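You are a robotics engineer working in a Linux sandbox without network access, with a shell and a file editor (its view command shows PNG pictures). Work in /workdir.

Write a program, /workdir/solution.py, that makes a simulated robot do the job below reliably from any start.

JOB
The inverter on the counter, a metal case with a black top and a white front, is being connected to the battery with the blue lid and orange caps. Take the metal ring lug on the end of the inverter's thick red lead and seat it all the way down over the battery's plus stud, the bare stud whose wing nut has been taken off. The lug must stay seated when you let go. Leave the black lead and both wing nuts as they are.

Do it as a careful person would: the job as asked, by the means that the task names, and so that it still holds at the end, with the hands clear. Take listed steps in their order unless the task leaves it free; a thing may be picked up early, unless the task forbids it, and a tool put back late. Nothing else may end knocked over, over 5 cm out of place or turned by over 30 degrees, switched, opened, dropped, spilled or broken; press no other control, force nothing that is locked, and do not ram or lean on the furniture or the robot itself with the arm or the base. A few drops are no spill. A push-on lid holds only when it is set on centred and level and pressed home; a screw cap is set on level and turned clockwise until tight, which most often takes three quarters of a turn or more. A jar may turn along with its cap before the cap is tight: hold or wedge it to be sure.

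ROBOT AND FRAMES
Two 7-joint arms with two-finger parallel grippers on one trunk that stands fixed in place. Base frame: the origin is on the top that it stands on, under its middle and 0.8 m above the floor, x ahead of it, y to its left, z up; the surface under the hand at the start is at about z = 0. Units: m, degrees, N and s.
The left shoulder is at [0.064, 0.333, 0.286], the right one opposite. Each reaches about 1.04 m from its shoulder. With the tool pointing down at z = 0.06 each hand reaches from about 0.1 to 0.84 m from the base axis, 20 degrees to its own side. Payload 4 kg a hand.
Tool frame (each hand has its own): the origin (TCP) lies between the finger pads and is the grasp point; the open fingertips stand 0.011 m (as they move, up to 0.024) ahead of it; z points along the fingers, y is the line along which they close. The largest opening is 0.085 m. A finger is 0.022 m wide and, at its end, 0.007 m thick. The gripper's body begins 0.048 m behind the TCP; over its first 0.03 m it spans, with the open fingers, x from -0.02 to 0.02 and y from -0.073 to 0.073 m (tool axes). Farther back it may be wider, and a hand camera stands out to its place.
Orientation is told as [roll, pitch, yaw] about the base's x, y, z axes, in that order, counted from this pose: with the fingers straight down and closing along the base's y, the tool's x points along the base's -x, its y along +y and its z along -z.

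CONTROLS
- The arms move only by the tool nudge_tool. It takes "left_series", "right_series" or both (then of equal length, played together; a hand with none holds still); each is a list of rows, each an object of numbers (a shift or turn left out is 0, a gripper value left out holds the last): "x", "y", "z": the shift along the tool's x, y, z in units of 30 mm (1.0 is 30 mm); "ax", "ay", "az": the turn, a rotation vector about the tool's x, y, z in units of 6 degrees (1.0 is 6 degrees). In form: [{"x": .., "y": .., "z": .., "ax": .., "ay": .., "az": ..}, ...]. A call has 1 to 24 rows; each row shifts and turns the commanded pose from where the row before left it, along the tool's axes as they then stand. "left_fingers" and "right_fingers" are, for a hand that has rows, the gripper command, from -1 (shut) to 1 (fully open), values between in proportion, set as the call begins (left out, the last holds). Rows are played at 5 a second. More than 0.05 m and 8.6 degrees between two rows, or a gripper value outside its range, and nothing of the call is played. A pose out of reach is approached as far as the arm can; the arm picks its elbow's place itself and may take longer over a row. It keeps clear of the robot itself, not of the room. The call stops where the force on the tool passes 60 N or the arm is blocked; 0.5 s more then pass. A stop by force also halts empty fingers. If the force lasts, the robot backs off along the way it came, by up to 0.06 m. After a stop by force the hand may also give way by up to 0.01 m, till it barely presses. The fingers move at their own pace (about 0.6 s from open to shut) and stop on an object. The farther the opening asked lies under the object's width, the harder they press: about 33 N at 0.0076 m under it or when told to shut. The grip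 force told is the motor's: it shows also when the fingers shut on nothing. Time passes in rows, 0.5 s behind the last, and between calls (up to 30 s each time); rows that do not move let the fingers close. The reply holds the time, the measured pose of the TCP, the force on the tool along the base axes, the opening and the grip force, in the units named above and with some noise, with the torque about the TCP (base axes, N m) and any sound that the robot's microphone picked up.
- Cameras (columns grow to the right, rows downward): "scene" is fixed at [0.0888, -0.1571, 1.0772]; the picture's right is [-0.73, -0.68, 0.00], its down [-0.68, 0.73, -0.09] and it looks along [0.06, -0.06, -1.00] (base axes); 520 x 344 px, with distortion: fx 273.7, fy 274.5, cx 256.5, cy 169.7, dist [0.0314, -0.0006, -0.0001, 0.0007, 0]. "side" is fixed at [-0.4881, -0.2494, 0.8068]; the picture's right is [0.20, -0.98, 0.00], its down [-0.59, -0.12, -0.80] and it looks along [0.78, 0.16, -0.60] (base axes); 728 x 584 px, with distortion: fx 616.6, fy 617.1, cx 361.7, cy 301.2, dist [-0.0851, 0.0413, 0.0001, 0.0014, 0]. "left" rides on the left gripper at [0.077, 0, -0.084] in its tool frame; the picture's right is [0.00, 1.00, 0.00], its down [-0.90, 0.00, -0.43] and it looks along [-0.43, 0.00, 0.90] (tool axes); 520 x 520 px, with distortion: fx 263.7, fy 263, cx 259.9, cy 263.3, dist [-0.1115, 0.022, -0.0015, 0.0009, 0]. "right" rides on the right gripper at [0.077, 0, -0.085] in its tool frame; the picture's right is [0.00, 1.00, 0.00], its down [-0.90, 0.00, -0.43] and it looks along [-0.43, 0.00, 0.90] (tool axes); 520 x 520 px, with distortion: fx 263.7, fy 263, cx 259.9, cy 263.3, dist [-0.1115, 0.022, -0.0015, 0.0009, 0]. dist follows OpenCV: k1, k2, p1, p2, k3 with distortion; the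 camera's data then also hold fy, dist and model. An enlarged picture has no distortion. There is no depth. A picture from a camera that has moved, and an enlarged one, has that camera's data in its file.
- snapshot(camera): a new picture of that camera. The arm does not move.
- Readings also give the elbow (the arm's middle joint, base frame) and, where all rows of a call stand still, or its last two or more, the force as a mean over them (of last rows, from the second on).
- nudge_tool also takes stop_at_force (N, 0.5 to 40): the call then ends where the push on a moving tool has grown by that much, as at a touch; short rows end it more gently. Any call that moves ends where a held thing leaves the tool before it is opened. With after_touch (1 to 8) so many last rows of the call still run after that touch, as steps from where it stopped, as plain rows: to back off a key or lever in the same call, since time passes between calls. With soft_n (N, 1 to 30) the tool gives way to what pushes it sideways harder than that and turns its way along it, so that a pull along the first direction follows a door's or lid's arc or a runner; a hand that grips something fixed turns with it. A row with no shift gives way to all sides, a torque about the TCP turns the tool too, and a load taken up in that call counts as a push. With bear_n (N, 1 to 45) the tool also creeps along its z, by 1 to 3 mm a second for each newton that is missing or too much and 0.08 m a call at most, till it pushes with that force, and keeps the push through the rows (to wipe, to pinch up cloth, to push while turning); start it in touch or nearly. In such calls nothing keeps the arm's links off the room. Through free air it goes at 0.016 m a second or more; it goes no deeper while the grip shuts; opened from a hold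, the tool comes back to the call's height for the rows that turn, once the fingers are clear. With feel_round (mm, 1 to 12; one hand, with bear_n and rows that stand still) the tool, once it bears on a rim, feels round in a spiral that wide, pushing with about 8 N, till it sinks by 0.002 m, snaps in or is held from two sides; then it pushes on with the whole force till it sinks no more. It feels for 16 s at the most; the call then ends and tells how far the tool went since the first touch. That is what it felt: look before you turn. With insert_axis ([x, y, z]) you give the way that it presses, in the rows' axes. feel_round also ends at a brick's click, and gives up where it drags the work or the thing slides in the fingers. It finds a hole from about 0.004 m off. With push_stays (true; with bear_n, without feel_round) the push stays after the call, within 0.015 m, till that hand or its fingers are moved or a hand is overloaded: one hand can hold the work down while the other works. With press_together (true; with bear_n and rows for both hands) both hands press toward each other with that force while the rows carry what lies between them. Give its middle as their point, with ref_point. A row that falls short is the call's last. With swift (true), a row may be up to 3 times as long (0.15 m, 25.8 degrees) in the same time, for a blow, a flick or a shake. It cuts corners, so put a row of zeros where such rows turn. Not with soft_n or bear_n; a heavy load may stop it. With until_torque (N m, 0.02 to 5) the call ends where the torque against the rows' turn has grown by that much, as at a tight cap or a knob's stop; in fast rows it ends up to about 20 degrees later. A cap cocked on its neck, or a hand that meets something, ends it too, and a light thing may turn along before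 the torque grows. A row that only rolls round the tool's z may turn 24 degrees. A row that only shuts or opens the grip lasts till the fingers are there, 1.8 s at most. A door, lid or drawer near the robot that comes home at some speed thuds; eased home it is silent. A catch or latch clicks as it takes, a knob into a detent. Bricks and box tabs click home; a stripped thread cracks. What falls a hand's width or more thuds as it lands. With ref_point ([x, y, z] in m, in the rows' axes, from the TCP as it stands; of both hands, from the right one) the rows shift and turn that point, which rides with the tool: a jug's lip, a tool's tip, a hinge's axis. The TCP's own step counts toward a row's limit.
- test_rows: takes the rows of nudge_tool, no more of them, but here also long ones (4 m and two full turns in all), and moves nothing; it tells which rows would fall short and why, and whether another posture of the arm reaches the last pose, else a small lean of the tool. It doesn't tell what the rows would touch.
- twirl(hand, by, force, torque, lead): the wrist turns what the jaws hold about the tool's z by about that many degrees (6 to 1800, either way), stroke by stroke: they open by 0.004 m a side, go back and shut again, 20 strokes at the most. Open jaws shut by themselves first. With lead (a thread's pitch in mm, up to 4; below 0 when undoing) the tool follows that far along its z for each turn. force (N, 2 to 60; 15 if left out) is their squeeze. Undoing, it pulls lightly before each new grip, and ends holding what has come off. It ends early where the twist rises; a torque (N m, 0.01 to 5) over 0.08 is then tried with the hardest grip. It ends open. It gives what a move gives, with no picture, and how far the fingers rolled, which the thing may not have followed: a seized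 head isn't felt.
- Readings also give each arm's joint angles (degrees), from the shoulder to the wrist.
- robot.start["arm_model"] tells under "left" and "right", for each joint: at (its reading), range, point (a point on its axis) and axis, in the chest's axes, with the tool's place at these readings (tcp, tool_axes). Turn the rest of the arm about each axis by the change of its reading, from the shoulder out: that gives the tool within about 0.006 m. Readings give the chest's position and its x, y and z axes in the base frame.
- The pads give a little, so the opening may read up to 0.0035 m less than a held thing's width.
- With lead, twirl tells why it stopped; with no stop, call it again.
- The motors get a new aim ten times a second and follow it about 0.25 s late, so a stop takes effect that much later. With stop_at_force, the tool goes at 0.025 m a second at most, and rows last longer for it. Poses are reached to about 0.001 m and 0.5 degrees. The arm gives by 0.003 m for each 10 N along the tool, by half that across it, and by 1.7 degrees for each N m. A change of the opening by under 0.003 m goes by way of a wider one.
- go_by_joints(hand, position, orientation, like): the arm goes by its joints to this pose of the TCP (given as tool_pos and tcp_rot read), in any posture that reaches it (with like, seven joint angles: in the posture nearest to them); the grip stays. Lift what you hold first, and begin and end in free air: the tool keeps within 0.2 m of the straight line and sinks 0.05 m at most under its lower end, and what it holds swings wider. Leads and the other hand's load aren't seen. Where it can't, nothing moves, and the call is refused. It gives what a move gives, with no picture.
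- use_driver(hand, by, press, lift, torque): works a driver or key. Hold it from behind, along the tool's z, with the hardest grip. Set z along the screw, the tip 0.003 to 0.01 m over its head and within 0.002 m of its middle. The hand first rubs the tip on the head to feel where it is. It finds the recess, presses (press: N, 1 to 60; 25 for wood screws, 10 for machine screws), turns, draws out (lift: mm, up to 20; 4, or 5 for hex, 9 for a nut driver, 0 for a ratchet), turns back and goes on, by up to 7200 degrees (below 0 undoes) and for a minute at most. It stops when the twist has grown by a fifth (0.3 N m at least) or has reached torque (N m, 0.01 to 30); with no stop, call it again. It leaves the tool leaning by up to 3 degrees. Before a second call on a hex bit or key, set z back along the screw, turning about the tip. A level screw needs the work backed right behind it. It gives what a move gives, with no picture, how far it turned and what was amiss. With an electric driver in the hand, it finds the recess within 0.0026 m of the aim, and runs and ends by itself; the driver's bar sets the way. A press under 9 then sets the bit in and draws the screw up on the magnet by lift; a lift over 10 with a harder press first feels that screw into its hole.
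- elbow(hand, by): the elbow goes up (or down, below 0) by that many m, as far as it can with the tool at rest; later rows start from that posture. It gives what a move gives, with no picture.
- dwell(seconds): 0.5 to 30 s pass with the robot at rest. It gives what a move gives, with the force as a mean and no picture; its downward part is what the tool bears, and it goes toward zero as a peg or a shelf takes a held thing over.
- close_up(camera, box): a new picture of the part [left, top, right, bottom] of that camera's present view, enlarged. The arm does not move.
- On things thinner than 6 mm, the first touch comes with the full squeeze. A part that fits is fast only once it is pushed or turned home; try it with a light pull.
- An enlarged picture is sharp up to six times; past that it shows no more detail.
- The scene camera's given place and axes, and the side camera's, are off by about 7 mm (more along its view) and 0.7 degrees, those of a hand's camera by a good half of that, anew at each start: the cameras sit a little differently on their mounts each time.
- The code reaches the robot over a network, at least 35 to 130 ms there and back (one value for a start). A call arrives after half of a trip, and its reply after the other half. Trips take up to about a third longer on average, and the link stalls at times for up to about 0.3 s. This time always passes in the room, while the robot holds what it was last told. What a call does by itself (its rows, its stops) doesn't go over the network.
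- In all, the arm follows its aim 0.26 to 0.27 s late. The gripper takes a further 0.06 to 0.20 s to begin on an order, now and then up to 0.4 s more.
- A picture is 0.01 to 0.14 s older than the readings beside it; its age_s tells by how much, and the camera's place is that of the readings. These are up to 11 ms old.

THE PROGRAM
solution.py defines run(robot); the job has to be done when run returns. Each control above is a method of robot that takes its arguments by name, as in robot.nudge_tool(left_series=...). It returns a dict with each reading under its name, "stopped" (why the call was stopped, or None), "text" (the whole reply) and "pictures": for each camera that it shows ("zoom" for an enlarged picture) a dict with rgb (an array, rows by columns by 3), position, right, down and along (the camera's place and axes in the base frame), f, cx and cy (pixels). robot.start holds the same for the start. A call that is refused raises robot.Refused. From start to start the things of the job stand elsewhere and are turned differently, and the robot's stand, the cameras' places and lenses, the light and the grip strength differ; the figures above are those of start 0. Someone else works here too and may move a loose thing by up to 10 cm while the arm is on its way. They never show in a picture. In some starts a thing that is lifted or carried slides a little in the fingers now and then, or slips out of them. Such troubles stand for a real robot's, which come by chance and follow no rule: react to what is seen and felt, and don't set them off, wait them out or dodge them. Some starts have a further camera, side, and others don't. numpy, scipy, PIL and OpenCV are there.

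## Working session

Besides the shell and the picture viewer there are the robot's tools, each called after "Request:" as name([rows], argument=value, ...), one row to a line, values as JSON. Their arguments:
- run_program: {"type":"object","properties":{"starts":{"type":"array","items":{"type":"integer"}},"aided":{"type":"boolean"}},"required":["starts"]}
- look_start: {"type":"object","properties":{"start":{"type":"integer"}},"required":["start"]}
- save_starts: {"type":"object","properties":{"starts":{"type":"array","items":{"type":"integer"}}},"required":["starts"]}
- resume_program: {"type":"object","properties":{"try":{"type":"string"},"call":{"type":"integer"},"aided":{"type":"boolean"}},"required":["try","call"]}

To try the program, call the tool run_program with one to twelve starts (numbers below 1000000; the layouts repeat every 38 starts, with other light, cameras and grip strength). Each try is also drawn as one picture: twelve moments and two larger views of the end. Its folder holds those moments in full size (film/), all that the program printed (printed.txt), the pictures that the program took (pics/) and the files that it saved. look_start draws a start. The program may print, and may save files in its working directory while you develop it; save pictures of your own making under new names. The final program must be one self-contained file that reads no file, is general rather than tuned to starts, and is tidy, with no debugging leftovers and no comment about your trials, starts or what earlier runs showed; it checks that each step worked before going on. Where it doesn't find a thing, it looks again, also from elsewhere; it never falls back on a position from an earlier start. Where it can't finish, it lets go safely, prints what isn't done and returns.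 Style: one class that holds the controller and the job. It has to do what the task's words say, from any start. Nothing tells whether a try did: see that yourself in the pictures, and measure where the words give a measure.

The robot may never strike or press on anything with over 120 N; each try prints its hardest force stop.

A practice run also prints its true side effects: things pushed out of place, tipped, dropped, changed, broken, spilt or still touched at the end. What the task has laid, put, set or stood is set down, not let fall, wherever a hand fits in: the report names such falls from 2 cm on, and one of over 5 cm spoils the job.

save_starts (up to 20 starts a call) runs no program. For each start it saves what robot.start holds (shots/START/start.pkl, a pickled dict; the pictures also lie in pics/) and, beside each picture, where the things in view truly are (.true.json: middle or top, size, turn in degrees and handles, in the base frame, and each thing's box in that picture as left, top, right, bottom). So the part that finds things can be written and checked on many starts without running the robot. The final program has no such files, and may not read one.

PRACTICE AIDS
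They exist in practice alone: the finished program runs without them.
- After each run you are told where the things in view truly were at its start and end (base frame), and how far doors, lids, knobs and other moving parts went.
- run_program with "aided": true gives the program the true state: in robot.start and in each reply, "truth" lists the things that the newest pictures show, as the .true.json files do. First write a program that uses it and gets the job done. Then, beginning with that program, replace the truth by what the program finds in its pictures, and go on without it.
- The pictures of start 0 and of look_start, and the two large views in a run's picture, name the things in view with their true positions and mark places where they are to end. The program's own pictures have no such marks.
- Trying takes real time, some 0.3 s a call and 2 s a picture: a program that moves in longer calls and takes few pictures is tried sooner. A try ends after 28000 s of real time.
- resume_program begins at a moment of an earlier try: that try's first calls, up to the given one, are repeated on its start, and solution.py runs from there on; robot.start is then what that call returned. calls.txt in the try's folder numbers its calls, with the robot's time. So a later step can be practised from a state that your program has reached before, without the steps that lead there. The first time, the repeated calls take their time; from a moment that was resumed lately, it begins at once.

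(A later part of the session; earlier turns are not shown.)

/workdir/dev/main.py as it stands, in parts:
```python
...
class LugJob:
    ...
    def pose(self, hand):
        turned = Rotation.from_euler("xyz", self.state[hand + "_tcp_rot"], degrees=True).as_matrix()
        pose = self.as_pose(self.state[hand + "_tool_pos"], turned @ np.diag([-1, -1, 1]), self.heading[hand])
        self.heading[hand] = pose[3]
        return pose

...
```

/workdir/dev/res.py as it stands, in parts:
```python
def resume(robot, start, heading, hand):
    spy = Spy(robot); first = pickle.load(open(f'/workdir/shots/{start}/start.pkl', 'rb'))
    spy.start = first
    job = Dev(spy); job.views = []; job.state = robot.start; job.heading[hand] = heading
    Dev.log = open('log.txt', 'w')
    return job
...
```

```bash
cd /workdir; sed -n 680,1100p dev/main.py
```

```text
            self.sink(hand, grasp + [0, 0, 0.008, 0, 0, 0], 3, 0.014)
            if self.pose(hand)[2] < grasp[2] + 0.011 and self.feel(hand, grasp - [0, 0, 0.007, 0, 0, 0], 4):
                self.play(hand, self.rows(self.pose(hand), self.shifted(hand, [0, 0, 0.0005]), 1))
            self.note("landed", [ahead, self.pose(hand) - grasp], 0)
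            if self.pose(hand)[2] < grasp[2] + 0.0015:
                break
        if self.pose(hand)[2] > grasp[2] + 0.005:
            raise Setback("the fingers do not get down beside the lug's sleeve")
        self.grip(hand, 0)
        self.note("grasped", [self.pose(hand), self.state[hand + "_finger_gap"], self.state[hand + "_finger_force"]], 0)
        if not self.holding(hand):
            raise Setback("the fingers did not close on the lug's sleeve")
        plan.grasp = self.pose(hand)
        self.trail = [plan.grasp]
        across = self.axes(plan.grasp)[:, 1]
        held = np.r_[sleeve - across * ((sleeve - plan.grasp[:3]) @ across), plan.heading, seen[4], 0]
        held[:3] -= self.axes(held) @ SLEEVE
        plan.hold = plan.first_hold = self.relative(plan.grasp, held)

    def carry(self, plan):
        for pose in self.route(plan.grasp, plan.hold, plan.heading, plan.turn)[1:]:
            self.move(plan.hand, pose, step=0.005, stop_at_force=14)
            self.trail.append(pose)
            self.note("carry", [self.pose(plan.hand), self.state[plan.hand + "_ft_force"]], 0)
            if not self.holding(plan.hand):
                raise Setback("the lug slipped out of the fingers")

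    def held_lug(self, hand, hold, place=None, within=None, otherwise=None):
        """Measures how the lug has slid and turned in the hand; touch may have told the ring's `place` in part."""
        pose = self.pose(hand)
        guess = self.as_pose(pose[:3] + self.axes(pose) @ hold[:3], self.axes(pose) @ self.axes(hold), 0)
        view = self.look(hand, guess[:3], 0.03)
        width = 0.012 if hold[0] < 0 else 1

        def moved(changes):
            poses = guess + changes
            poses[:, :3] = guess[:3] + self.axes(guess) @ SLEEVE + np.einsum(
                "nij,nj->ni", self.axes(poses), changes[:, :3] - SLEEVE)
            return poses

        def score(changes, probes):
            poses = moved(changes)
            doubt = np.log1p((changes / [0.004, 0.002, 0.002, 4, 12, 12]) ** 2).sum(1)
            if place is not None:
                doubt = doubt / 3 + (((poses[:, :3] - place) / within) ** 2).sum(1)
            return self.ring_outline(view, poses, probes, width) - 0.015 * doubt

        for spread in ([0.005, 0.002, 0.003, 1, 10, 20], [0.012, 0.003, 0.006, 1, 40, 45]):
            change, _ = self.fit(lambda changes: score(changes, (0.0006, 0.0015)), np.zeros(6), spread)
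            change, best = self.fit(lambda changes: score(changes, (0.00015, 0.0004)), change,
                                    [0.003, 0.002, 0.003, 1, 6, 10])
            self.note("held", moved(change[None])[0], np.r_[best, change[:3] * 1000, change[3:]])
            if best > 0.42:
                return self.relative(pose, moved(change[None])[0])
        if otherwise is None:
            raise Setback("the ring is not seen in the hand")
        return otherwise

    def hooked(self, hand, heading):
        """Tells by a light pull to the side whether the stud is in the ring."""
        pose = self.pose(hand)
        met = self.feel(hand, self.shifted(hand, 0.006 * self.direction(heading + 90)), 4, 0.001)
        self.note("hooked", [met, self.pose(hand) - pose], 0)
        self.play(hand, self.rows(self.pose(hand), pose, 0.002))
        return met

    def ring_at(self, plan, height, lean=(3, 0), aside=0):
        """The hand's pose with the ring round the stud's axis at this height, leaning more if the arm needs it."""
        lug = np.r_[np.r_[self.stud[:2], height + RING_THICKNESS] + aside, plan.heading + plan.turn, lean]
        extra = np.arange(-16, 17, 2)
        poses = np.array([self.holding_pose(lug + [0, 0, 0, 0, pitch, 0], plan.hold, self.pose(plan.hand)[3])
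                          for pitch in extra])
        return poses[np.argmin(np.maximum(self.strain(plan.hand, poses), 0.85) + 0.025 * abs(extra))]

    def bear(self, hand, force, **options):
        down = self.tool_axes(self.pose(hand)).T @ [0, 0, -1]
        self.play(hand, [{}] * 14, bear_n=force, insert_axis=down.tolist(), **options)

    def thread(self, plan):
        """Lowers the ring over the stud, feeling round for it where the ring lands on its tip."""
        hand, heading = plan.hand, plan.heading + plan.turn
        plan.hold = self.held_lug(hand, plan.hold)
        self.move(hand, self.ring_at(plan, STUD_TOP + 0.012, aside=-0.05 * self.direction(heading)),
                  step=0.005, stop_at_force=14)
        stud = self.spot_stud(self.look(hand, self.stud, 0.025), self.stud, 0.012, True)
        if np.linalg.norm(stud - self.stud) > 0.0015:
            self.stud = stud
        self.trail.append(self.ring_at(plan, STUD_TOP + 0.012))
        self.move(hand, self.trail[-1], step=0.005, within=0.0015, stop_at_force=14)
        self.note("over", [self.pose(hand) - self.trail[-1], self.state[hand + "_ft_force"]], 0)

        def depth():
            return self.ring_at(plan, STUD_TOP)[2] - self.pose(hand)[2]

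        for tries in range(5):
            plan.hold = self.held_lug(hand, plan.hold)
            self.move(hand, self.ring_at(plan, STUD_TOP + 0.008), step=0.004, within=0.0015)
            met = self.sink(hand, self.ring_at(plan, STUD_TOP - 0.011), 3.5)
            self.note("down", [met, self.pose(hand) - self.ring_at(plan, STUD_TOP), self.state[hand + "_ft_force"]], 0)
            if met and depth() < 0.005:
                if tries:
                    self.bear(hand, 6, feel_round=3)
                    self.note("felt", [self.state["text"][:0], self.state["stopped"], self.pose(hand) - self.ring_at(plan, STUD_TOP)], 0)
                else:
                    plan.hold = self.held_lug(hand, plan.hold, self.stud + [0, 0, RING_THICKNESS], (1, 1, 0.0004))
            if depth() > 0.005 and (self.snapped or self.hooked(hand, heading)):
                self.threaded = True
                return
            self.move(hand, self.shifted(hand, [0, 0, max(depth(), 0) + 0.006]), step=0.004)
        raise Setback("the ring did not go over the stud")

    def snap_on(self, plan):
        """Pushes the ring down on the post, rocking it till it snaps home, and tries it with a light pull."""
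        hand = plan.hand
        for lean in ((3, 0), (9, 0), (5, 8), (5, -8), (-3, 0)):
            if not self.snapped:
                self.play(hand, self.rows(self.pose(hand), self.ring_at(plan, POST_TOP + 0.003, lean), 0.003) + [{}])
                plan.hold = self.held_lug(hand, plan.hold, self.stud, (0.001, 0.001, 1), plan.hold)
                self.play(hand, self.rows(self.pose(hand), self.ring_at(plan, POST_TOP + 0.003, lean), 0.003) + [{}])
                self.bear(hand, 12)
                self.note("pushed", [lean, self.pose(hand) - self.ring_at(plan, POST_TOP, lean), self.state[hand + "_ft_force"], self.snapped], 0)
        for _ in range(14):
            lacking = self.state[hand + "_ft_force"][2] + 5
            if self.snapped and lacking > 0:
                rise = np.clip(0.0003 * lacking, 0.0012, 0.004)
                self.play(hand, self.rows(self.pose(hand), self.shifted(hand, [0, 0, rise]), 0.001) + [{}] * 2)
        self.note("pulled", [plan.heading + plan.turn, self.state[hand + "_ft_force"], self.snapped], 0)
        return self.snapped

    def stays_alone(self, plan):
        """Opens the fingers a little; should the ring then pop off the post, they take the lug again."""
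        hand = plan.hand
        self.play(hand, self.rows(self.pose(hand), self.shifted(hand, [0, 0, -0.003]), 0.001))
        self.grip(hand, 0.02)
        self.play(hand, [{}] * 8)
        if not self.snapped:
            plan.hold = plan.first_hold
            self.play(hand, self.rows(self.pose(hand), self.ring_at(plan, POST_TOP), 0.002) + [{}])
            self.grip(hand, 0)
            self.note("regrasped", [self.pose(hand), self.state[hand + "_finger_gap"]], 0)
        return self.snapped

    def swivel(self, plan, turn):
        """Turns the threaded lug about the stud, and tells whether the arm and the lead allow it."""
        hand = plan.hand
        for step in np.linspace(plan.turn, turn, int(abs(turn - plan.turn) / 7) + 2)[1:]:
            before, plan.turn = plan.turn, step
            goal = self.ring_at(plan, POST_TOP + 0.003)
            if self.strain(hand, goal[None])[0] > 1 or self.clearance(goal[None])[0] < 0.004 \
                    or self.play(hand, self.rows(self.pose(hand), goal, 0.003) + [{}]) \
                    or abs(self.state[hand + "_ft_torque"][2]) > 0.8:
                self.note("no swivel", [step, self.strain(hand, goal[None]), self.clearance(goal[None]), self.state[hand + "_ft_torque"]], 0)
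                plan.turn = before
                return False
        return True

    def fasten(self, plan):
        """Presses the ring home and lets go. Till it holds, the lug is turned, first away from the battery."""
        hand, first = plan.hand, plan.turn
        outward = np.sign(self.wrap(self.battery[2] + 45 - plan.heading - first))
        held = self.snap_on(plan) and self.stays_alone(plan)
        for side in (outward, -outward):
            for step in range(1, 8):
                if held or not self.holding(hand) or not self.swivel(plan, first + side * step * 20):
                    break
                held = self.snap_on(plan) and self.stays_alone(plan)
        if not held:
            self.bear(hand, 4)
            self.grip(hand, 0.016)
        self.grip(hand, 0.035)
        self.play(hand, self.rows(self.pose(hand), self.shifted(hand, [0, 0, 0.04]), 0.004))

    def lug_on_stud(self, hand):
        """The pose of a lug whose ring is on the stud, seen from two sides, or None."""
        self.grip(hand, 0.06)
        views = []
        for twist in (-45, 45):
            self.travel(hand, self.upright(hand, self.stud, TRAVEL - 0.01, twist))
            views.append(self.look(hand, self.stud - [0, 0, 0.012], 0.055))
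        middle = np.r_[self.stud[:2], POST_TOP + 0.009, 0, 0, 0]
        lug, _ = self.fit(lambda poses: np.mean([self.lug_likeness(view, poses) for view in views], 0),
                          middle, [0.001, 0.001, 0.007, 180, 30, 1])
        lug, score = self.fit_lug(views, np.r_[middle[:3], lug[3], 0, 0], [0.002, 0.002, 0.008, 12, 35, 35])
        self.note("on stud", lug, score)
        return lug if score > 0.34 else None

    def press_home(self, hand, heading):
        """Presses the ring down with a fingertip on either side of the stud; tells whether it lay under them."""
        above = self.upright(hand, self.stud, STUD_TOP + FINGERTIP + 0.015, 0)
        above[3] += (heading - above[3] + 90) % 180 - 90
        self.travel(hand, above)
        self.grip(hand, 0.0115)
        self.sink(hand, above - [0, 0, 0.021, 0, 0, 0], 8, 0.004)
        self.feel(hand, np.r_[above[:2], POST_TOP + FINGERTIP - 0.004, above[3:]], 20, 0.001)
        height = self.pose(hand)[2] - FINGERTIP - POST_TOP
        self.note("pressed", [height, self.pose(hand) - above, self.state[hand + "_ft_force"], self.snapped], 0)
        self.play(hand, self.rows(self.pose(hand), self.shifted(hand, [0, 0, 0.001]), 0.001))
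        self.grip(hand, 0.028)
        self.play(hand, self.rows(self.pose(hand), above, 0.006))
        return height > RING_THICKNESS / 2

    def seat(self, hand):
        """Presses the ring home, on its high side, till it stays flat on the post with the hand away."""
        misses = 0
        for turn in (0, 0, 45, -45, 90, None):
            lug = self.lug_on_stud(hand)
            if misses > (lug is not None):
                self.threaded = False
                raise Setback("the ring came off the stud")
            normal = np.array([1, 0, 0]) if lug is None else self.axes(lug)[:, 2]
            flat = lug is not None and lug[2] + RING_RADIUS * np.hypot(*normal[:2]) < POST_TOP + 0.0065
            if self.snapped and flat:
                return
            if turn is not None:
                misses = 0 if self.press_home(hand, self.bearing(normal) + 90 + turn) else misses + 1
        raise Setback("the ring does not stay down on the post")

    def shove(self, thing, box, key, towards, distance):
        """Slides a box by this distance with shut fingers, pushing on the face behind its point `key`."""
        angle = thing[2] + 90 * round((self.bearing(towards - key) - thing[2]) / 90)
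        way, across = self.direction(angle), self.direction(angle + 90)
        depth, width = box.half[::1 if round((angle - thing[2]) / 90) % 2 == 0 else -1]
        middle = self.point_on(thing, 0, 0, box.push_height)
        place = middle - (depth + 0.04) * way + np.clip((key - middle) @ across, 0.02 - width, width - 0.02) * across
        starts = {hand: self.upright(hand, place, place[2], 0) for hand in SHOULDER}
        for pose in starts.values():
            pose[3] += (angle - pose[3] + 90) % 180 - 90
        hand = min(starts, key=lambda hand: self.strain(hand, starts[hand][None])[0])
        self.make_room(hand, [place, middle])
        self.travel(hand, starts[hand] + [0, 0, 0.06, 0, 0, 0])
        self.grip(hand, 0)
        self.move(hand, starts[hand], stop_at_force=8)
        if not self.feel(hand, self.shifted(hand, 0.05 * way), 4):
            raise Setback("a thing to be eased closer is no longer where it was")
        touch, stroke = self.pose(hand), way + [0, 0, box.lift]
        for _ in range(16):
            moved = (self.pose(hand) - touch)[:3]
            left = distance - moved @ way
            self.note("  push", [moved, self.state[hand + "_ft_force"]], 0)
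            if left < 0.002 or moved[2] > 0.032 or np.linalg.norm(self.state[hand + "_ft_force"]) > 48 \
                    or self.play(hand, self.rows(self.pose(hand), self.shifted(hand, min(left, 0.008) * stroke), 0.002)):
                break
        self.play(hand, self.rows(self.pose(hand), self.shifted(hand, -0.035 * way), 0.01))

    def bring_closer(self):
        """Where the lead is too short for the stud, eases the battery, then the inverter, a little towards the other."""
        for name, box, find in (("battery", BATTERY, self.find_battery), ("inverter", INVERTER, self.find_inverter)):
            for _ in range(4):
                before, ends = getattr(self, name), [self.stud, self.point_on(self.inverter, *LEAD_EXIT)]
                distance = min(self.lead_needed(self.stud) + SLACK - LEAD_LENGTH,
                               MAX_SHIFT - np.linalg.norm(self.eased[name][:2]))
                self.note("lacking", [name, self.lead_needed(self.stud), distance, self.eased[name]], 0)
                if distance < 0.006 or abs(self.eased[name][2]) > MAX_TURN:
                    break
                self.shove(before, box, *(ends if name == "battery" else ends[::-1]), distance)
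                find()
                after = getattr(self, name)
                self.eased[name] += self.point_on(after, box.middle, 0, self.wrap(after[2] - before[2])) \
                    - self.point_on(before, box.middle, 0)

    def note(self, *what):
        pass

    def let_go(self):
        """Sets a held lug down where it was picked up, and raises the hands out of the work."""
        for hand in SHOULDER:
            if self.trail and self.holding(hand):
                for pose in self.trail[:0:-1]:
                    self.play(hand, self.rows(self.pose(hand), pose, 0.012))
                self.feel(hand, self.trail[0], 5)
            if self.state[hand + "_finger_force"] > 5:
                self.grip(hand, max(0.022, self.state[hand + "_finger_gap"] + 0.008))
            if self.pose(hand)[2] < TRAVEL - 0.02:
                self.play(hand, self.rows(self.pose(hand), np.r_[self.pose(hand)[:2], TRAVEL, self.pose(hand)[3:]], 0.02))
        self.trail = []

    def attempt(self):
        if not self.threaded:
            self.find_battery()
            if self.inverter is None:
                self.find_inverter()
            self.bring_closer()
            plan, lug = self.plan_grasp(self.find_lug())
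            self.hand = plan.hand
            self.pick_up(plan, lug)
            self.carry(plan)
            self.thread(plan)
            self.fasten(plan)
        self.seat(self.hand)

    def run(self):
        for _ in range(ATTEMPTS):
            try:
                self.attempt()
                print("Done: the red lug is seated on the plus stud.")
                return
            except (Setback, self.robot.Refused) as setback:
                reason = setback
                self.note("SETBACK", str(setback), 0)
                self.let_go()
        print(f"Not done: the red lug is not seated on the plus stud, as {reason}.")


def run(robot):
    LugJob(robot).run()
```

```bash
cd /workdir; cat dev/mk.sh; cat dev/wrap.py; cat dev/res.py; cat dev/an.py; cat dev/off.py; cat dev/tab.py; cat dev/pv.py; ls runs | tail -30
```

```text
#!/bin/sh
cd /workdir && cat dev/main.py dev/wrap.py | sed "s/^ATTEMPTS = 5/ATTEMPTS = ${1:-2}/" > solution.py && python3 -c "import ast;ast.parse(open('solution.py').read())"


# ---- development wrapper
import traceback, time, pickle
np.set_printoptions(precision=4, suppress=True, linewidth=220)
class Spy:
    def __init__(s, robot):
        s._r = robot; s.start = robot.start; s.Refused = robot.Refused; s.truth = {}; s.n = 0; s.take(robot.start)
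    def take(s, o):
        t = o.get('truth')
        if t:
            for x in (t['things'] if isinstance(t, dict) else t): s.truth[x['name']] = x
    def __getattr__(s, k):
        f = getattr(s._r, k)
        def g(**a):
            o = f(**a); s.n += 1; s.take(o)
            for x in o['text'].split('\n'):
                if x.startswith('heard'): print(f'[{s.n}]', x, file=Dev.log)
            if o.get('stopped') and 'as was asked' not in o['stopped']: print(f'[{s.n}] stopped', o['stopped'][:150], file=Dev.log)
            return o
        return g
class Dev(LugJob):
    log = None
    def note(s, name, what, score):
        t = s.robot.truth; extra = ''
        l, b = t.get("shut inverter's red lug"), t.get('blue test battery')
        if name == 'battery' and b: extra = f"err {(what[:2]-b['centre'][:2])*1000} {s.wrap(what[2]-b['yaw']):.1f}"
        if name == 'stud' and b: extra = f"err {(what[:2]-s.point_on([*b['centre'][:2],b['yaw']],*PLUS)[:2])*1000}"
        if name == 'plan': what = f"{what['hand']} cost {what['cost']:.1f} gap {what['gap']:.3f} grasp {what['grasp']} flip {what['hold'][0] < 0} skew {what['skew']} turn {what['turn']:.0f}"
        if name in ('lug', 'close lug', 'held', 'on stud') and l:
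            c = what[:3] + s.axes(what) @ [-0.0185, 0, 0.0022]
            extra = f"err {np.round((c-l['centre'])*1000,1)} {s.wrap(what[3]-l['yaw']):.1f} tilt {l['tilt']}"
        if name == 'candidates': what = ' '.join(f"{p[:4]}{sc:.2f}" for p, sc in what)
        if name == 'test': what = what.replace('\n', ' ')[:400]
        if isinstance(what, list): what = ' '.join(str(np.round(w, 4) if isinstance(w, (np.ndarray, float)) else w)[:90] for w in what)
        print(f"[{s.robot.n} {s.state['clock']}] {name}: {what} | {np.round(score, 2)} {extra}", file=s.log, flush=True)
    def look(s, hand, target=None, radius=None):
        v = super().look(hand, target, radius)
        import inspect as I
        d = dict(vars(v)); d['rgb'] = np.uint8(d['rgb'])
        s.views.append(dict(n=s.robot.n, who=I.stack()[1].function, hand=hand, view=d, target=target, pose=s.pose(hand), truth=dict(s.robot.truth),
                            inverter=s.inverter, battery=s.battery, stud=s.stud, joints=s.state[hand+'_joint angles']))
        return v
def run(robot):
    Dev.log = open('log.txt', 'w')
    job = Dev(Spy(robot)); job.views = []
    try:
        job.run()
        l = job.robot.truth.get("shut inverter's red lug")
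        job.note('END', f"snapped {job.snapped} {l and (l['centre'], l['yaw'], l['tilt'])}", 0)
    except Exception:
        traceback.print_exc(file=Dev.log); print(traceback.format_exc()[-200:])
    finally:
        pickle.dump(job.views, open('views.pkl', 'wb')); Dev.log.close()


def resume(robot, start, heading, hand):
    spy = Spy(robot); first = pickle.load(open(f'/workdir/shots/{start}/start.pkl', 'rb'))
    spy.start = first
    job = Dev(spy); job.views = []; job.state = robot.start; job.heading[hand] = heading
    Dev.log = open('log.txt', 'w')
    return job
def tell(job, hand, what):
    job.robot.snapshot(camera=hand)
    l = job.robot.truth.get("shut inverter's red lug")
    heard = [x for x in job.state['text'].split('\n') if 'heard' in x or 'snap' in x]
    print(what, job.pose(hand), job.state[hand + '_ft_force'], job.state[hand + '_finger_gap'], job.state['stopped'], heard, l and (l['centre'], l['yaw'], l['tilt']))
"""an.py run : one or two lines per try"""
import sys,glob,re
for d in sorted(glob.glob(f'/workdir/runs/{sys.argv[1]}*'),key=lambda d:int(d.split('start')[1])):
    out=[]
    for l in open(d+'/log.txt'):
        l=re.sub(r' +',' ',l.strip()).replace('[ ','['); n=l[1:].split()[0].rstrip(']') if l else ''
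        m=re.search(r'plan: (\w)\w+ cost (\S+) gap (\S+) grasp \[(.*?)\] flip (\w)\w+ skew (\S+) turn (\S+)',l)
        if m: g=m[4].split(); out.append(f"PLAN {m[1]} c{m[2]} {'F' if m[5]=='T' else 'N'} sk{m[6]} p{float(g[4]):.0f} r{float(g[5]):.0f} t{m[7]}")
        elif 'SETBACK' in l: out.append(f"{n}:SETBACK "+l.split('SETBACK: ')[1][:70].replace(' | 0',''))
        elif 'END' in l: out.append(f"{n}:END "+l.split('END: ')[1].replace(' | 0',''))
        elif 'heard' in l: out.append(l.split('heard: ')[1])
        elif '] stopped' in l: out.append(f"{n}:stop "+l.split('): ')[-1][:40])
        elif ' held:' in l:
            m=re.search(r'\| \[(\S+) .*err \[(.*?)\] \S+ tilt (\d+)',l)
            if m: out.append(f"h{m[1]}/e{max(abs(float(x)) for x in m[2].split()):.1f}/t{m[3]}")
        elif ' grasped:' in l: out.append('g'+'/'.join(l.split('] ')[-1].split()[:2]))
        elif 'landed:' in l: out.append('L%s/%.0f'%(l.split('landed: ')[1].split()[0],1000*float(l.split('[')[2].split()[2])))
        elif 'down:' in l: out.append('d%.0f'%(1000*float(l.split('[')[2].split()[2])))
        elif 'pushed:' in l:
            m=re.search(r'pushed: \((.*?)\) \[(.*?)\]',l); out.append('p(%s)%.1f'%(m[1].replace(' ',''),1000*float(m[2].split()[2])))
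        elif 'pulled:' in l: out.append('@%.0f%s'%(float(l.split('pulled: ')[1].split()[0]),'HOLD' if 'True' in l else ''))
        elif 'no swivel' in l: out.append('noswivel'+l.split('no swivel:')[1][:-4])
        elif 'lacking:' in l and (float(l.split('lacking: ')[1].split()[1])>0.4): w=l.split('lacking: ')[1]; out.append('K'+w[0]+w[w.index(' '):].replace(' | 0',''))
        elif 'over:' in l: out.append('F['+l.split('[')[-1].split(']')[0]+']')
        elif 'regrasp' in l: out.append('REGRASP')
        elif 'felt:' in l: out.append('felt%.0f'%(1000*float(l.split('[')[-1].split()[2])))
        elif 'hooked: False' in l: out.append('unhooked')
        elif 'pressed:' in l: out.append('P%.1f'%(1000*float(l.split('pressed: ')[1].split()[0])))
        elif 'on stud' in l: out.append('o'+l.split('| ')[1].split()[0])
        elif re.search(r'\] (close )?lug:',l):
            m=re.search(r'\| (\S+) err \[(.*?)\]',l)
            if m: out.append(f"l{m[1]}/e{max(abs(float(x)) for x in m[2].split()):.0f}")
        elif 'Error' in l or 'File' in l: out.append(l[:120])
        elif 'test:' in l and (not out or out[-1]!='x'): out.append('x')
    print(d.split('/')[-1],' '.join(out))
import sys,pickle,glob,time,numpy as np,cv2,importlib.util
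from types import SimpleNamespace as NS
sys.path.insert(0,'/workdir/dev')
import main as M
np.set_printoptions(precision=4, suppress=True, linewidth=220)
def job(s=0):
    r=NS(start=pickle.load(open(f'/workdir/shots/{s}/start.pkl','rb')))
    j=M.LugJob(r); return j
def views(run):
    out=pickle.load(open((glob.glob(f"/workdir/runs/{run}/views.pkl") or glob.glob(f"/workdir/runs/{run}*/views.pkl"))[0],'rb'))
    for v in out:
        v['view']=NS(**v['view']); v['view'].rgb=np.float32(v['view'].rgb)
    return out
import json
def truth(s):
    out={}
    for f in glob.glob(f'/workdir/shots/{s}/**/*.true.json',recursive=True):
        t=json.load(open(f)); t=t['things'] if isinstance(t,dict) else t
        for x in t: out[x['name']]=x
    return out
def setup(s):
    j=job(s); t=truth(s); b=t['blue test battery']; l=t.get("shut inverter's red lug")
    j.battery=np.r_[b['centre'][:2],b['yaw']]; j.stud=j.point_on(j.battery,*M.PLUS,M.STUD_TOP)
    j.inverter=np.array([0.22,0.011,90.]) if s in (6,8,10,18) else np.array([0.311,0.6 if s in (26,27) else 0.18,0.])
    lug=None if l is None else np.r_[np.array(l['centre'])+0.0185*j.direction(l['yaw'])-[0,0,0.0022],l['yaw'],0,0]
    return j,lug,l
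import sys; sys.path.insert(0,'/workdir/dev')
from off import *
for s in (map(int,sys.argv[1:]) if sys.argv[1:] else range(38)):
    j,lug,l=setup(s)
    if lug is None: print(s,'no lug'); continue
    t=time.process_time(); P=j.grasps(lug,M.SHOULDER); t=time.process_time()-t
    f=lambda p: f"{p.hand[0]} c{p.cost:.1f} gap{p.gap*1000:.0f} {'F' if p.hold[0]<0 else 'N'} sk{p.skew} p{p.grasp[4]:.0f} r{p.grasp[5]:.0f} tw{p.grasp[3]-j.azimuth(p.hand,p.grasp):.0f} turn{p.turn:.0f}"
    alt=[p for p in P if (p.hold[0]<0)!=(P[0].hold[0]<0)]
    print(s,np.round(lug[:3],3),lug[3],'t',l['tilt'],'|',f(P[0]) if P else None,'|',f(alt[0]) if alt and P[0].hold[0]<0 else '', f'{t:.0f}s')
"""pv.py out cols size run:n,n,n ...  montage of the program's own views"""
import sys; sys.path.insert(0,'/workdir/dev')
from off import *
out,cols,size=sys.argv[1],int(sys.argv[2]),int(sys.argv[3]); ims=[]
for a in sys.argv[4:]:
    run,ns=a.split(':'); vs=views(run+'/..' if 0 else run) if 0 else None
    vs=pickle.load(open(f'/workdir/runs/{run}/views.pkl','rb'))
    for n in ns.split(','):
        for v in vs:
            if (n.isdigit() and v['n']==int(n)) or v['who']==n:
                im=cv2.resize(np.ascontiguousarray(v['view']['rgb'][...,::-1]),(size,size),interpolation=cv2.INTER_AREA)
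                cv2.putText(im,f"{run} {v['n']} {v['who']}",(3,14),0,0.45,(0,255,255),1); ims.append(im)
while len(ims)%cols: ims.append(np.zeros_like(ims[0]))
cv2.imwrite(out,np.vstack([np.hstack(ims[i:i+cols]) for i in range(0,len(ims),cols)]))
042_start30
043_start0
043_start10
043_start12
043_start13
043_start20
043_start30
044_start11
044_start12
044_start14
044_start16
044_start18
044_start19
044_start20
044_start8
045_start12
046_start13
047_start15
047_start3
047_start9
048_start1
048_start12
048_start15
048_start31
049_start15
050_start15
051_start1
051_start12
051_start15
051_start25
```

```bash
cd /workdir; python3 dev/an.py 051 | cut -c1-2500
```

```text
051_start1 Kb 0.5169 0.044 [0. 0. 0.] Kb 0.4751 0.0025 [-0.0015 0.0415 4.5 ] Ki 0.4751 0.044 [0. 0. 0.] Ki 0.4754 0.0425 [0.0015 0. 0. ] Ki 0.4613 0.0341 [0.0035 -0.0093 -2.5 ] Ki 0.455 0.0303 [0.0069 -0.0118 -4.5 ] l0.81/e9 l0.84/e2 PLAN r c5.1 N sk0 p-20 r0 t-32 l0.78/e1 L0/-2 g0.0107/37.0 133:SETBACK the right hand was stopped: stopped in row 15 (right hand): the force  140:END snapped False ([0.207, -0.248, 0.012], -66.0, 16)
051_start12 l0.85/e2 l0.55/e7 PLAN l c1.2 N sk0 p10 r0 t83 l0.82/e3 L0/-7 g0.0102/38.7 59:SETBACK the lug slipped out of the fingers 61:END snapped False ([0.136, -0.133, 0.006], 117.0, 2)
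051_start15 Kb 0.5297 0.044 [0. 0. 0.] Kb 0.4872 0.0016 [0.0085 0.0415 4.5 ] Ki 0.4872 0.044 [0. 0. 0.] Ki 0.4539 0.0207 [0.0083 -0.0218 -6.5 ] Ki 0.4421 0.0123 [0.0116 -0.0295 -9. ] Ki 0.4305 0.0048 [0.0134 -0.0368 -11.5 ] l0.87/e7 l0.87/e1 PLAN r c1.3 N sk0 p10 r0 t-36 l0.81/e2 L0/2 L0.006/1 g0.0103/37.0 141:SETBACK the right hand was stopped: stopped in row 17 (right hand): the force  147:END snapped False ([0.116, -0.075, 0.009], -109.0, 30)
051_start25 l0.87/e2 l0.87/e0 PLAN r c0.7 N sk-15 p0 r0 t154 l0.78/e1 L0/-2 g0.0104/34.0 h0.79/e1.0/t9 F[2.6, 3.3, -3.7] h0.87/e0.4/t6 d-13 h0.5/e2.4/t8 snap p(3,0)-6.3 pop @187 h0.54/e0.6/t1 snap p(3,0)-3.1 pop @207 h0.5/e1.5/t3 snap p(3,0)-2.6 @227HOLD o0.58 120:END snapped True ([0.283, -0.178, 0.221], -132.0, 0)
```

```bash
cd /workdir; cut -c1-330 runs/051_start15/log.txt | tail -22; cut -c1-330 runs/051_start1/log.txt | tail -60
```

```text
[76 142.3]   push: [ 0.0033 -0.0139  0.0096] [16.4, 28.9, -11.4] | 0 
[80 149.5] inverter: [  0.322   0.155 348.5  ] | 0.75 
[80 149.5] lacking: inverter 0.4305 0.0048 [  0.0134  -0.0368 -11.5   ] | 0 
[84 157.3] candidates: [  0.143   -0.0515   0.003  290.    ]0.71 [ 0.166   0.0392  0.152  30.    ]0.21 | 0 
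[89 165.0] lug: [  0.1423  -0.0504   0.0085 286.6369   3.708    5.3049] | 0.87 err [-3.1  2.1  6.9] -0.4 tilt 0
[94 177.9] stud: [ 0.342  -0.3667] | 0.7 err [ 3.9855 -0.6951]
[96 179.9] stud: [ 0.342  -0.3669] | 0.83 err [ 3.9874 -0.9461]
[98 184.5] stud: [ 0.3403 -0.3621] | 0.81 err [2.283 3.927]
[100 186.3] stud: [ 0.3384 -0.3619] | 0.82 err [0.3403 4.0985]
[102 190.6] stud: [ 0.3357 -0.3662] | 0.87 err [-2.3439 -0.2079]
[104 192.7] stud: [ 0.3354 -0.3664] | 0.76 err [-2.6256 -0.3744]
[104 192.7] mount: [ 0.0033 -0.0002  0.0044  0.0951  0.0187 -0.0256  0.3389 -0.3652] | [-0.07  0.49  0.4  -0.38  0.15 -0.16 -0.22 -0.22  0.63 -0.07 -0.89  0.33  1.1  -0.07  1.46  0.32  0.06 -0.09] 
[110 200.7] lug: [  0.1455  -0.0532   0.0018 287.9748   0.9709   4.6311] | 0.87 err [-0.4 -0.7 -0.7] 1.0 tilt 0
[111 200.7] plan: right cost 1.3 gap 0.015 grasp [  0.1356  -0.0233   0.0243 -72.0252  10.       0.    ] flip False skew 0 turn -36 | 0 
[117 223.0] close lug: [  0.1455  -0.0517   0.0024 287.937   -3.9702   4.253 ] | 0.81 err [-0.4  1.  -1.7] 0.9 tilt 0
[125 240.9] landed: 0 [-0.0008 -0.0004  0.0016  0.2252  0.      0.3   ] | 0 
[133 257.3] landed: 0.006 [ 0.0006 -0.0006  0.0013 -0.0748  0.      0.1   ] | 0 
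[134 259.1] grasped: [  0.1381  -0.0281   0.0258 -72.1     10.       0.1   ] 0.0103 37.0 | 0 
[135 261.3] carry: [  0.1384  -0.0283   0.0567 -71.7     10.       0.1   ] [0.9, -0.8, -0.4] | 0 
[139 274.4] carry: [  0.2415  -0.0505   0.2871 -72.2      9.8      0.2   ] [4.4, 1.2, -7.6] | 0 
[141 283.4] SETBACK: the right hand was stopped: stopped in row 17 (right hand): the force on the tool changed by as much as was asked; the commanded pose now lies on the row's line, as far along as the tool got | 0 
[147 302.5] END: snapped False ([0.116, -0.075, 0.009], -109.0, 30) | 0 
[14 17.4] inverter: [0.311 0.186 0.   ] | 0.74 
[14 17.4] lacking: battery 0.5169 0.044 [0. 0. 0.] | 0 
[21 35.8]   push: [0. 0. 0.] [0.2, 0.4, -0.1] | 0 
[22 37.1]   push: [-0.0001  0.0001  0.0001] [-1.2, -16.9, -0.4] | 0 
[23 38.5]   push: [-0.0001  0.0002  0.0002] [-2.9, -32.0, 0.3] | 0 
[24 39.9]   push: [0.0026 0.007  0.0003] [0.7, -33.9, -0.3] | 0 
[25 41.3]   push: [0.0049 0.0214 0.0007] [2.8, -22.4, -3.2] | 0 
[26 42.9]   push: [0.0056 0.028  0.0008] [4.4, -24.6, -3.3] | 0 
[27 44.3]   push: [0.0064 0.0353 0.0007] [4.6, -26.6, -3.2] | 0 
[28 45.6]   push: [0.0073 0.0447 0.0009] [4.1, -22.2, -0.8] | 0 
[32 52.0] battery: [ 0.3325 -0.2595 90.    ] | 0.77 err [-7.5 -2.5] 0.0
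[32 52.0] lacking: battery 0.4751 0.0025 [-0.0015  0.0415  4.5   ] | 0 
[32 52.0] lacking: inverter 0.4751 0.044 [0. 0. 0.] | 0 
[37 67.5]   push: [0. 0. 0.] [0.9, -0.6, 0.0] | 0 
[38 69.1]   push: [-0.0004 -0.0003  0.0007] [1.3, 13.8, -4.4] | 0 
[39 70.7]   push: [-0.0001 -0.0012  0.0018] [2.4, 29.8, -12.1] | 0 
[40 72.3]   push: [ 0.0007 -0.005   0.008 ] [4.2, 34.4, -0.4] | 0 
[41 73.9]   push: [ 0.0009 -0.0054  0.0082] [5.3, 47.8, -6.9] | 0 
[45 81.2] inverter: [0.3125 0.186  0.    ] | 0.68 
[45 81.2] lacking: inverter 0.4754 0.0425 [0.0015 0.     0.    ] | 0 
[50 97.2]   push: [0. 0. 0.] [-0.8, 0.6, 0.3] | 0 
[51 98.8]   push: [ 0.0004 -0.0002  0.0009] [0.5, 15.9, -5.7] | 0 
[52 100.4]   push: [ 0.0001 -0.0002  0.0021] [1.0, 30.4, -11.7] | 0 
[53 102.0]   push: [ 0.0001 -0.0004  0.0024] [1.0, 47.2, -17.8] | 0 
[57 109.1] inverter: [ 0.3145  0.178  -2.5   ] | 0.67 
[57 109.1] lacking: inverter 0.4613 0.0341 [ 0.0035 -0.0093 -2.5   ] | 0 
[62 124.1]   push: [0. 0. 0.] [-0.6, 1.0, 0.4] | 0 
[63 125.7]   push: [ 0.0003 -0.0006  0.0008] [1.6, 14.3, 0.2] | 0 
[64 127.2]   push: [ 0.0002 -0.0004  0.0019] [2.8, 29.3, -5.8] | 0 
[65 128.8]   push: [ 0.0004 -0.0008  0.0023] [3.9, 44.6, -14.6] | 0 
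[66 130.4]   push: [ 0.0067 -0.0128  0.0089] [15.2, 34.2, -6.5] | 0 
[67 132.0]   push: [ 0.0067 -0.0133  0.0094] [16.3, 46.4, -11.6] | 0 
[71 139.1] inverter: [  0.318    0.1765 355.5   ] | 0.67 
[71 139.1] lacking: inverter 0.455 0.0303 [ 0.0069 -0.0118 -4.5   ] | 0 
[76 154.9]   push: [0. 0. 0.] [0.2, 1.0, 0.5] | 0 
[77 156.4]   push: [-0.0001 -0.0003  0.0008] [1.8, 14.0, -0.4] | 0 
[78 158.0]   push: [-0.0002 -0.0005  0.0021] [2.3, 27.9, -9.3] | 0 
[79 159.6]   push: [ 0.0021 -0.0057  0.0077] [7.1, 31.9, -1.0] | 0 
[80 161.2]   push: [ 0.0021 -0.006   0.008 ] [8.2, 45.0, -5.4] | 0 
[81 162.8]   push: [ 0.0063 -0.0195  0.0149] [16.1, 34.2, -2.5] | 0 
[82 164.4]   push: [ 0.0065 -0.0198  0.0153] [16.6, 48.1, -11.1] | 0 
[86 171.6] inverter: [  0.323    0.1665 352.    ] | 0.69 
[90 179.0] candidates: [  0.1389  -0.1729   0.003  290.    ]0.47 [ 0.1314 -0.1084  0.003  80.    ]0.15 [  0.1055  -0.1385   0.003  240.    ]0.15 | 0 
[95 188.5] lug: [  0.1343  -0.1651  -0.0013 291.3759  -4.7874   7.019 ] | 0.81 err [-8.7  3.1 -6.7] 0.4 tilt 2
[98 198.2] stud: [ 0.391  -0.3514] | 0.6 err [0.9888 3.5887]
[100 200.3] stud: [ 0.3918 -0.35  ] | 0.77 err [1.772  4.9926]
[102 204.8] stud: [ 0.382  -0.3547] | 0.74 err [-8.0268  0.3076]
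[104 206.6] stud: [ 0.3871 -0.3546] | 0.65 err [-2.912   0.4296]
[106 211.0] stud: [ 0.3907 -0.3597] | 0.77 err [ 0.7075 -4.6723]
[108 212.9] stud: [ 0.3905 -0.3583] | 0.53 err [ 0.4752 -3.3034]
[108 212.9] mount: [-0.0007 -0.0022 -0.0147  0.2596  0.2092 -0.3579  0.3899 -0.3545] | [ 1.25 -1.35  0.23  0.73 -1.22 -0.93 -0.39 -0.01 -0.25  0.53  0.39  1.02 -0.23 -0.72 -4.9   0.87  0.7  -1.19] 
[113 218.9] lug: [  0.1422  -0.1685   0.006  290.492    0.154   -4.4103] | 0.84 err [-0.1 -0.1  2.2] -0.5 tilt 2
[114 218.9] plan: right cost 5.1 gap 0.005 grasp [  0.1302  -0.1359   0.0289 -69.508  -20.       0.    ] flip False skew 0 turn -32 | 0 
[119 243.6] close lug: [  0.1424  -0.1691   0.0054 291.9692  -1.0743  -1.3474] | 0.78 err [-0.5 -0.9  1.2] 1.0 tilt 2
[125 260.5] landed: 0 [-0.0003 -0.0004 -0.0016  0.108   0.      0.    ] | 0 
[126 262.5] grasped: [  0.1293  -0.1372   0.0273 -69.9    -20.      -0.    ] 0.0107 37.0 | 0 
[127 264.6] carry: [  0.1311  -0.1378   0.0566 -69.9    -20.      -0.    ] [-0.3, 0.4, -0.7] | 0 
[131 278.6] carry: [  0.2743  -0.1094   0.2855 -69.9    -19.8      0.    ] [2.7, 2.6, -7.2] | 0 
[133 287.2] SETBACK: the right hand was stopped: stopped in row 15 (right hand): the force on the tool changed by as much as was asked; the commanded pose now lies on the row's line, as far along as the tool got | 0 
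[140 306.9] END: snapped False ([0.207, -0.248, 0.012], -66.0, 16) | 0 
```

```bash
cd /workdir; ls runs/051_start15 runs/051_start15/film runs/051_start15/pics | head -80; tail -30 runs/051_start15/calls.txt | cut -c1-200
```

```text
runs/051_start15:
calls.txt
film
film.png
log.txt
pics
printed.txt
solution.py
views.pkl

runs/051_start15/film:
00_0s.png
01_12s.png
02_31s.png
03_48s.png
04_65s.png
05_93s.png
06_111s.png
07_144s.png
08_175s.png
09_210s.png
10_266s.png
11_303s.png

runs/051_start15/pics:
000_left.json
000_left.png
000_right.json
000_right.png
000_scene.json
000_scene.png
000_side.json
000_side.png
001_scene.json
001_scene.png
002_left.json
002_left.png
003_right.json
003_right.png
010_right.json
010_right.png
011_scene.json
011_scene.png
012_left.json
012_left.png
013_right.json
013_right.png
016_left.json
016_left.png
040_right.json
040_right.png
064_left.json
064_left.png
085_left.json
085_left.png
102_left.json
102_left.png
107_right.json
107_right.png
111_zoom.json
111_zoom.png
113_zoom.json
113_zoom.png
119_zoom.json
119_zoom.png
121_zoom.json
121_zoom.png
123_zoom.json
123_zoom.png
126_zoom.json
126_zoom.png
128_zoom.json
128_zoom.png
130_zoom.json
130_zoom.png
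135_zoom.json
135_zoom.png
137_zoom.json
137_zoom.png
146_zoom.json
118 225.7 s nudge_tool
119 226.7 s nudge_tool
120 230.3 s nudge_tool
121 233.8 s nudge_tool
122 237.4 s nudge_tool
123 238.4 s nudge_tool
124 240.2 s nudge_tool
125 240.9 s nudge_tool
126 242.1 s nudge_tool
127 245.7 s nudge_tool
128 249.3 s nudge_tool
129 252.9 s nudge_tool
130 253.8 s nudge_tool
131 254.8 s nudge_tool
132 256.5 s nudge_tool
133 257.3 s nudge_tool
134 259.1 s nudge_tool
135 261.3 s nudge_tool
136 266.3 s nudge_tool
137 271.2 s nudge_tool
138 273.4 s nudge_tool
139 274.4 s nudge_tool
140 279.4 s nudge_tool
141 283.4 s nudge_tool
142 285.2 s nudge_tool
143 288.8 s nudge_tool
144 293.8 s nudge_tool
145 297.1 s nudge_tool
146 299.1 s nudge_tool
147 302.5 s nudge_tool
```

```bash
cd /workdir; cat > dev/exp11.py <<'EOF'

def run(robot):
    job = resume(robot, 15, -80, 'right')
    print(job.pose('right'), job.state['right_ft_force'])
    for cam in ('scene', 'side', 'left'):
        try:
            p = robot.snapshot(camera=cam)['pictures'][cam]
            cv2.imwrite(f'v_{cam}.png', p['rgb'][..., ::-1])
        except robot.Refused as e: print(e)
    p = robot.close_up(camera='scene', box=[130, 30, 360, 230])['pictures']['zoom']
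    cv2.imwrite('v_zoom.png', p['rgb'][..., ::-1])
    try:
        p = robot.close_up(camera='side', box=[200, 150, 560, 450])['pictures']['zoom']
        cv2.imwrite('v_zoom2.png', p['rgb'][..., ::-1])
    except robot.Refused as e: print(e)
EOF
cat dev/main.py dev/wrap.py dev/res.py dev/exp11.py > solution.py
```

```text
(no output)
```

Request:
resume_program(try="051_start15", call=141, aided=true)

```text
start 15: the program ran to its end; ended at 285 s after 5 calls; force stops 0; side effects: bench lug pos is still touched; picture: runs/052_start15/film.png
truly, at the start (base frame, m): shut inverter's red lug middle [0.153, -0.039, 0.005], turned -68.0 degrees; blue test battery middle [0.308, -0.299, 0.117], turned 70.0 degrees; black wing nut middle [0.227, -0.374, 0.229], turned 70.0 degrees; orange vent cap of cell 4 middle [0.342, -0.328, 0.212], turned 70.0 degrees; orange vent cap of cell 1 middle [0.263, -0.299, 0.212], turned 70.0 degrees; orange vent cap of cell 5 middle [0.361, -0.276, 0.212], turned 70.0 degrees; orange vent cap of cell 2 middle [0.282, -0.247, 0.212], turned 70.0 degrees; orange vent cap of cell 6 middle [0.38, -0.224, 0.212], turned 70.0 degrees; orange vent cap of cell 3 middle [0.301, -0.195, 0.212], turned 70.0 degrees; nut middle [0.619, -0.563, 0.336], turned -100.0 degrees; bottom left small parts cabinet drawer middle [0.663, -0.555, 0.349], slid to 0.0 (shut 0.0, open 0.125); shut inverter's cover screw middle [0.21, 0.05, 0.146], turned -90.0 degrees; third second small parts cabinet drawer middle [0.663, -0.652, 0.422], slid to 0.0 (shut 0.0, open 0.125); bottom second small parts cabinet drawer middle [0.663, -0.652, 0.349], slid to 0.0 (shut 0.0, open 0.125); measuring jug middle [0.51, -0.33, 0.073], turned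 -90.0 degrees; multimeter dial middle [0.244, -0.61, 0.04], turned to 0.0 degrees (shut 0.0, open 90.0)
truly, at the end (base frame, m): shut inverter's red lug middle [0.368, -0.226, 0.264], turned -105.0 degrees; blue test battery middle [0.316, -0.261, 0.117], turned 74.0 degrees; orange vent cap of cell 5 middle [0.367, -0.234, 0.212], turned 74.0 degrees; orange vent cap of cell 6 middle [0.383, -0.181, 0.212], turned 74.0 degrees; orange vent cap of cell 4 middle [0.352, -0.287, 0.212], turned 74.0 degrees; orange vent cap of cell 2 middle [0.287, -0.211, 0.212], turned 74.0 degrees; orange vent cap of cell 3 middle [0.302, -0.158, 0.212], turned 74.0 degrees; orange vent cap of cell 1 middle [0.271, -0.264, 0.212], turned 74.0 degrees; black wing nut middle [0.241, -0.342, 0.229], turned 74.0 degrees; shut inverter's cover screw middle [0.424, -0.007, 0.146], turned -105.0 degrees; shut inverter's red lead middle [0.461, -0.066, 0.092]; measuring jug middle [0.51, -0.33, 0.073], turned -90.0 degrees; shut inverter's cover screw middle [0.267, 0.303, 0.146], turned -105.0 degrees; shut inverter fuse cap middle [0.47, 0.013, 0.083], turned -105.0 degrees; shut inverter's cover screw middle [0.489, 0.245, 0.146], turned -105.0 degrees; lid middle [0.68, -0.15, 0.209], turned -90.0 degrees
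truly, parts that move: bottom left small parts cabinet drawer slides from 0 (shut) to 125 (open) mm: 0 at the start, 0 to 0 on the way, 0 at the end; third second small parts cabinet drawer slides from 0 (shut) to 125 (open) mm: 0 at the start, 0 to 0 on the way, 0 at the end; bottom second small parts cabinet drawer slides from 0 (shut) to 125 (open) mm: 0 at the start, 0 to 0 on the way, 0 at the end; multimeter dial turns from 0 (shut) to 90 (open) degrees: 0 at the start, 0 to 0 on the way, 0 at the end; shut inverter power switch turns from -11 (shut) to 11 (open) degrees: -11 at the start, -11 to -11 on the way, -11 at the end; shut inverter charge rate switch turns from -11 (shut) to 11 (open) degrees: -11 at the start, -11 to -11 on the way, -11 at the end; right counter socket switch turns from -11 (shut) to 11 (open) degrees: -11 at the start, -11 to -11 on the way, -11 at the end; knee drawer slides from 0 (shut) to 360 (open) mm: 0 at the start, 0 to 0 on the way, 0 at the end
[   0.3682   -0.2267    0.2851 -105.5      14.1      -0.5   ] [-1.2, 1.7, -0.2]
```

```bash
cd /workdir; ls runs/052_start15; python3 -c "
import cv2,numpy as np,glob
ims=[cv2.imread(f) for f in sorted(glob.glob('runs/052_start15/v_zoom*.png'))]
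ims=[cv2.resize(i,(int(i.shape[1]*640/i.shape[0]),640)) for i in ims]
cv2.imwrite('/tmp/m.png',np.hstack(ims))"
```

```text
calls.txt
film
film.png
log.txt
pics
printed.txt
solution.py
v_left.png
v_scene.png
v_side.png
v_zoom.png
v_zoom2.png
```

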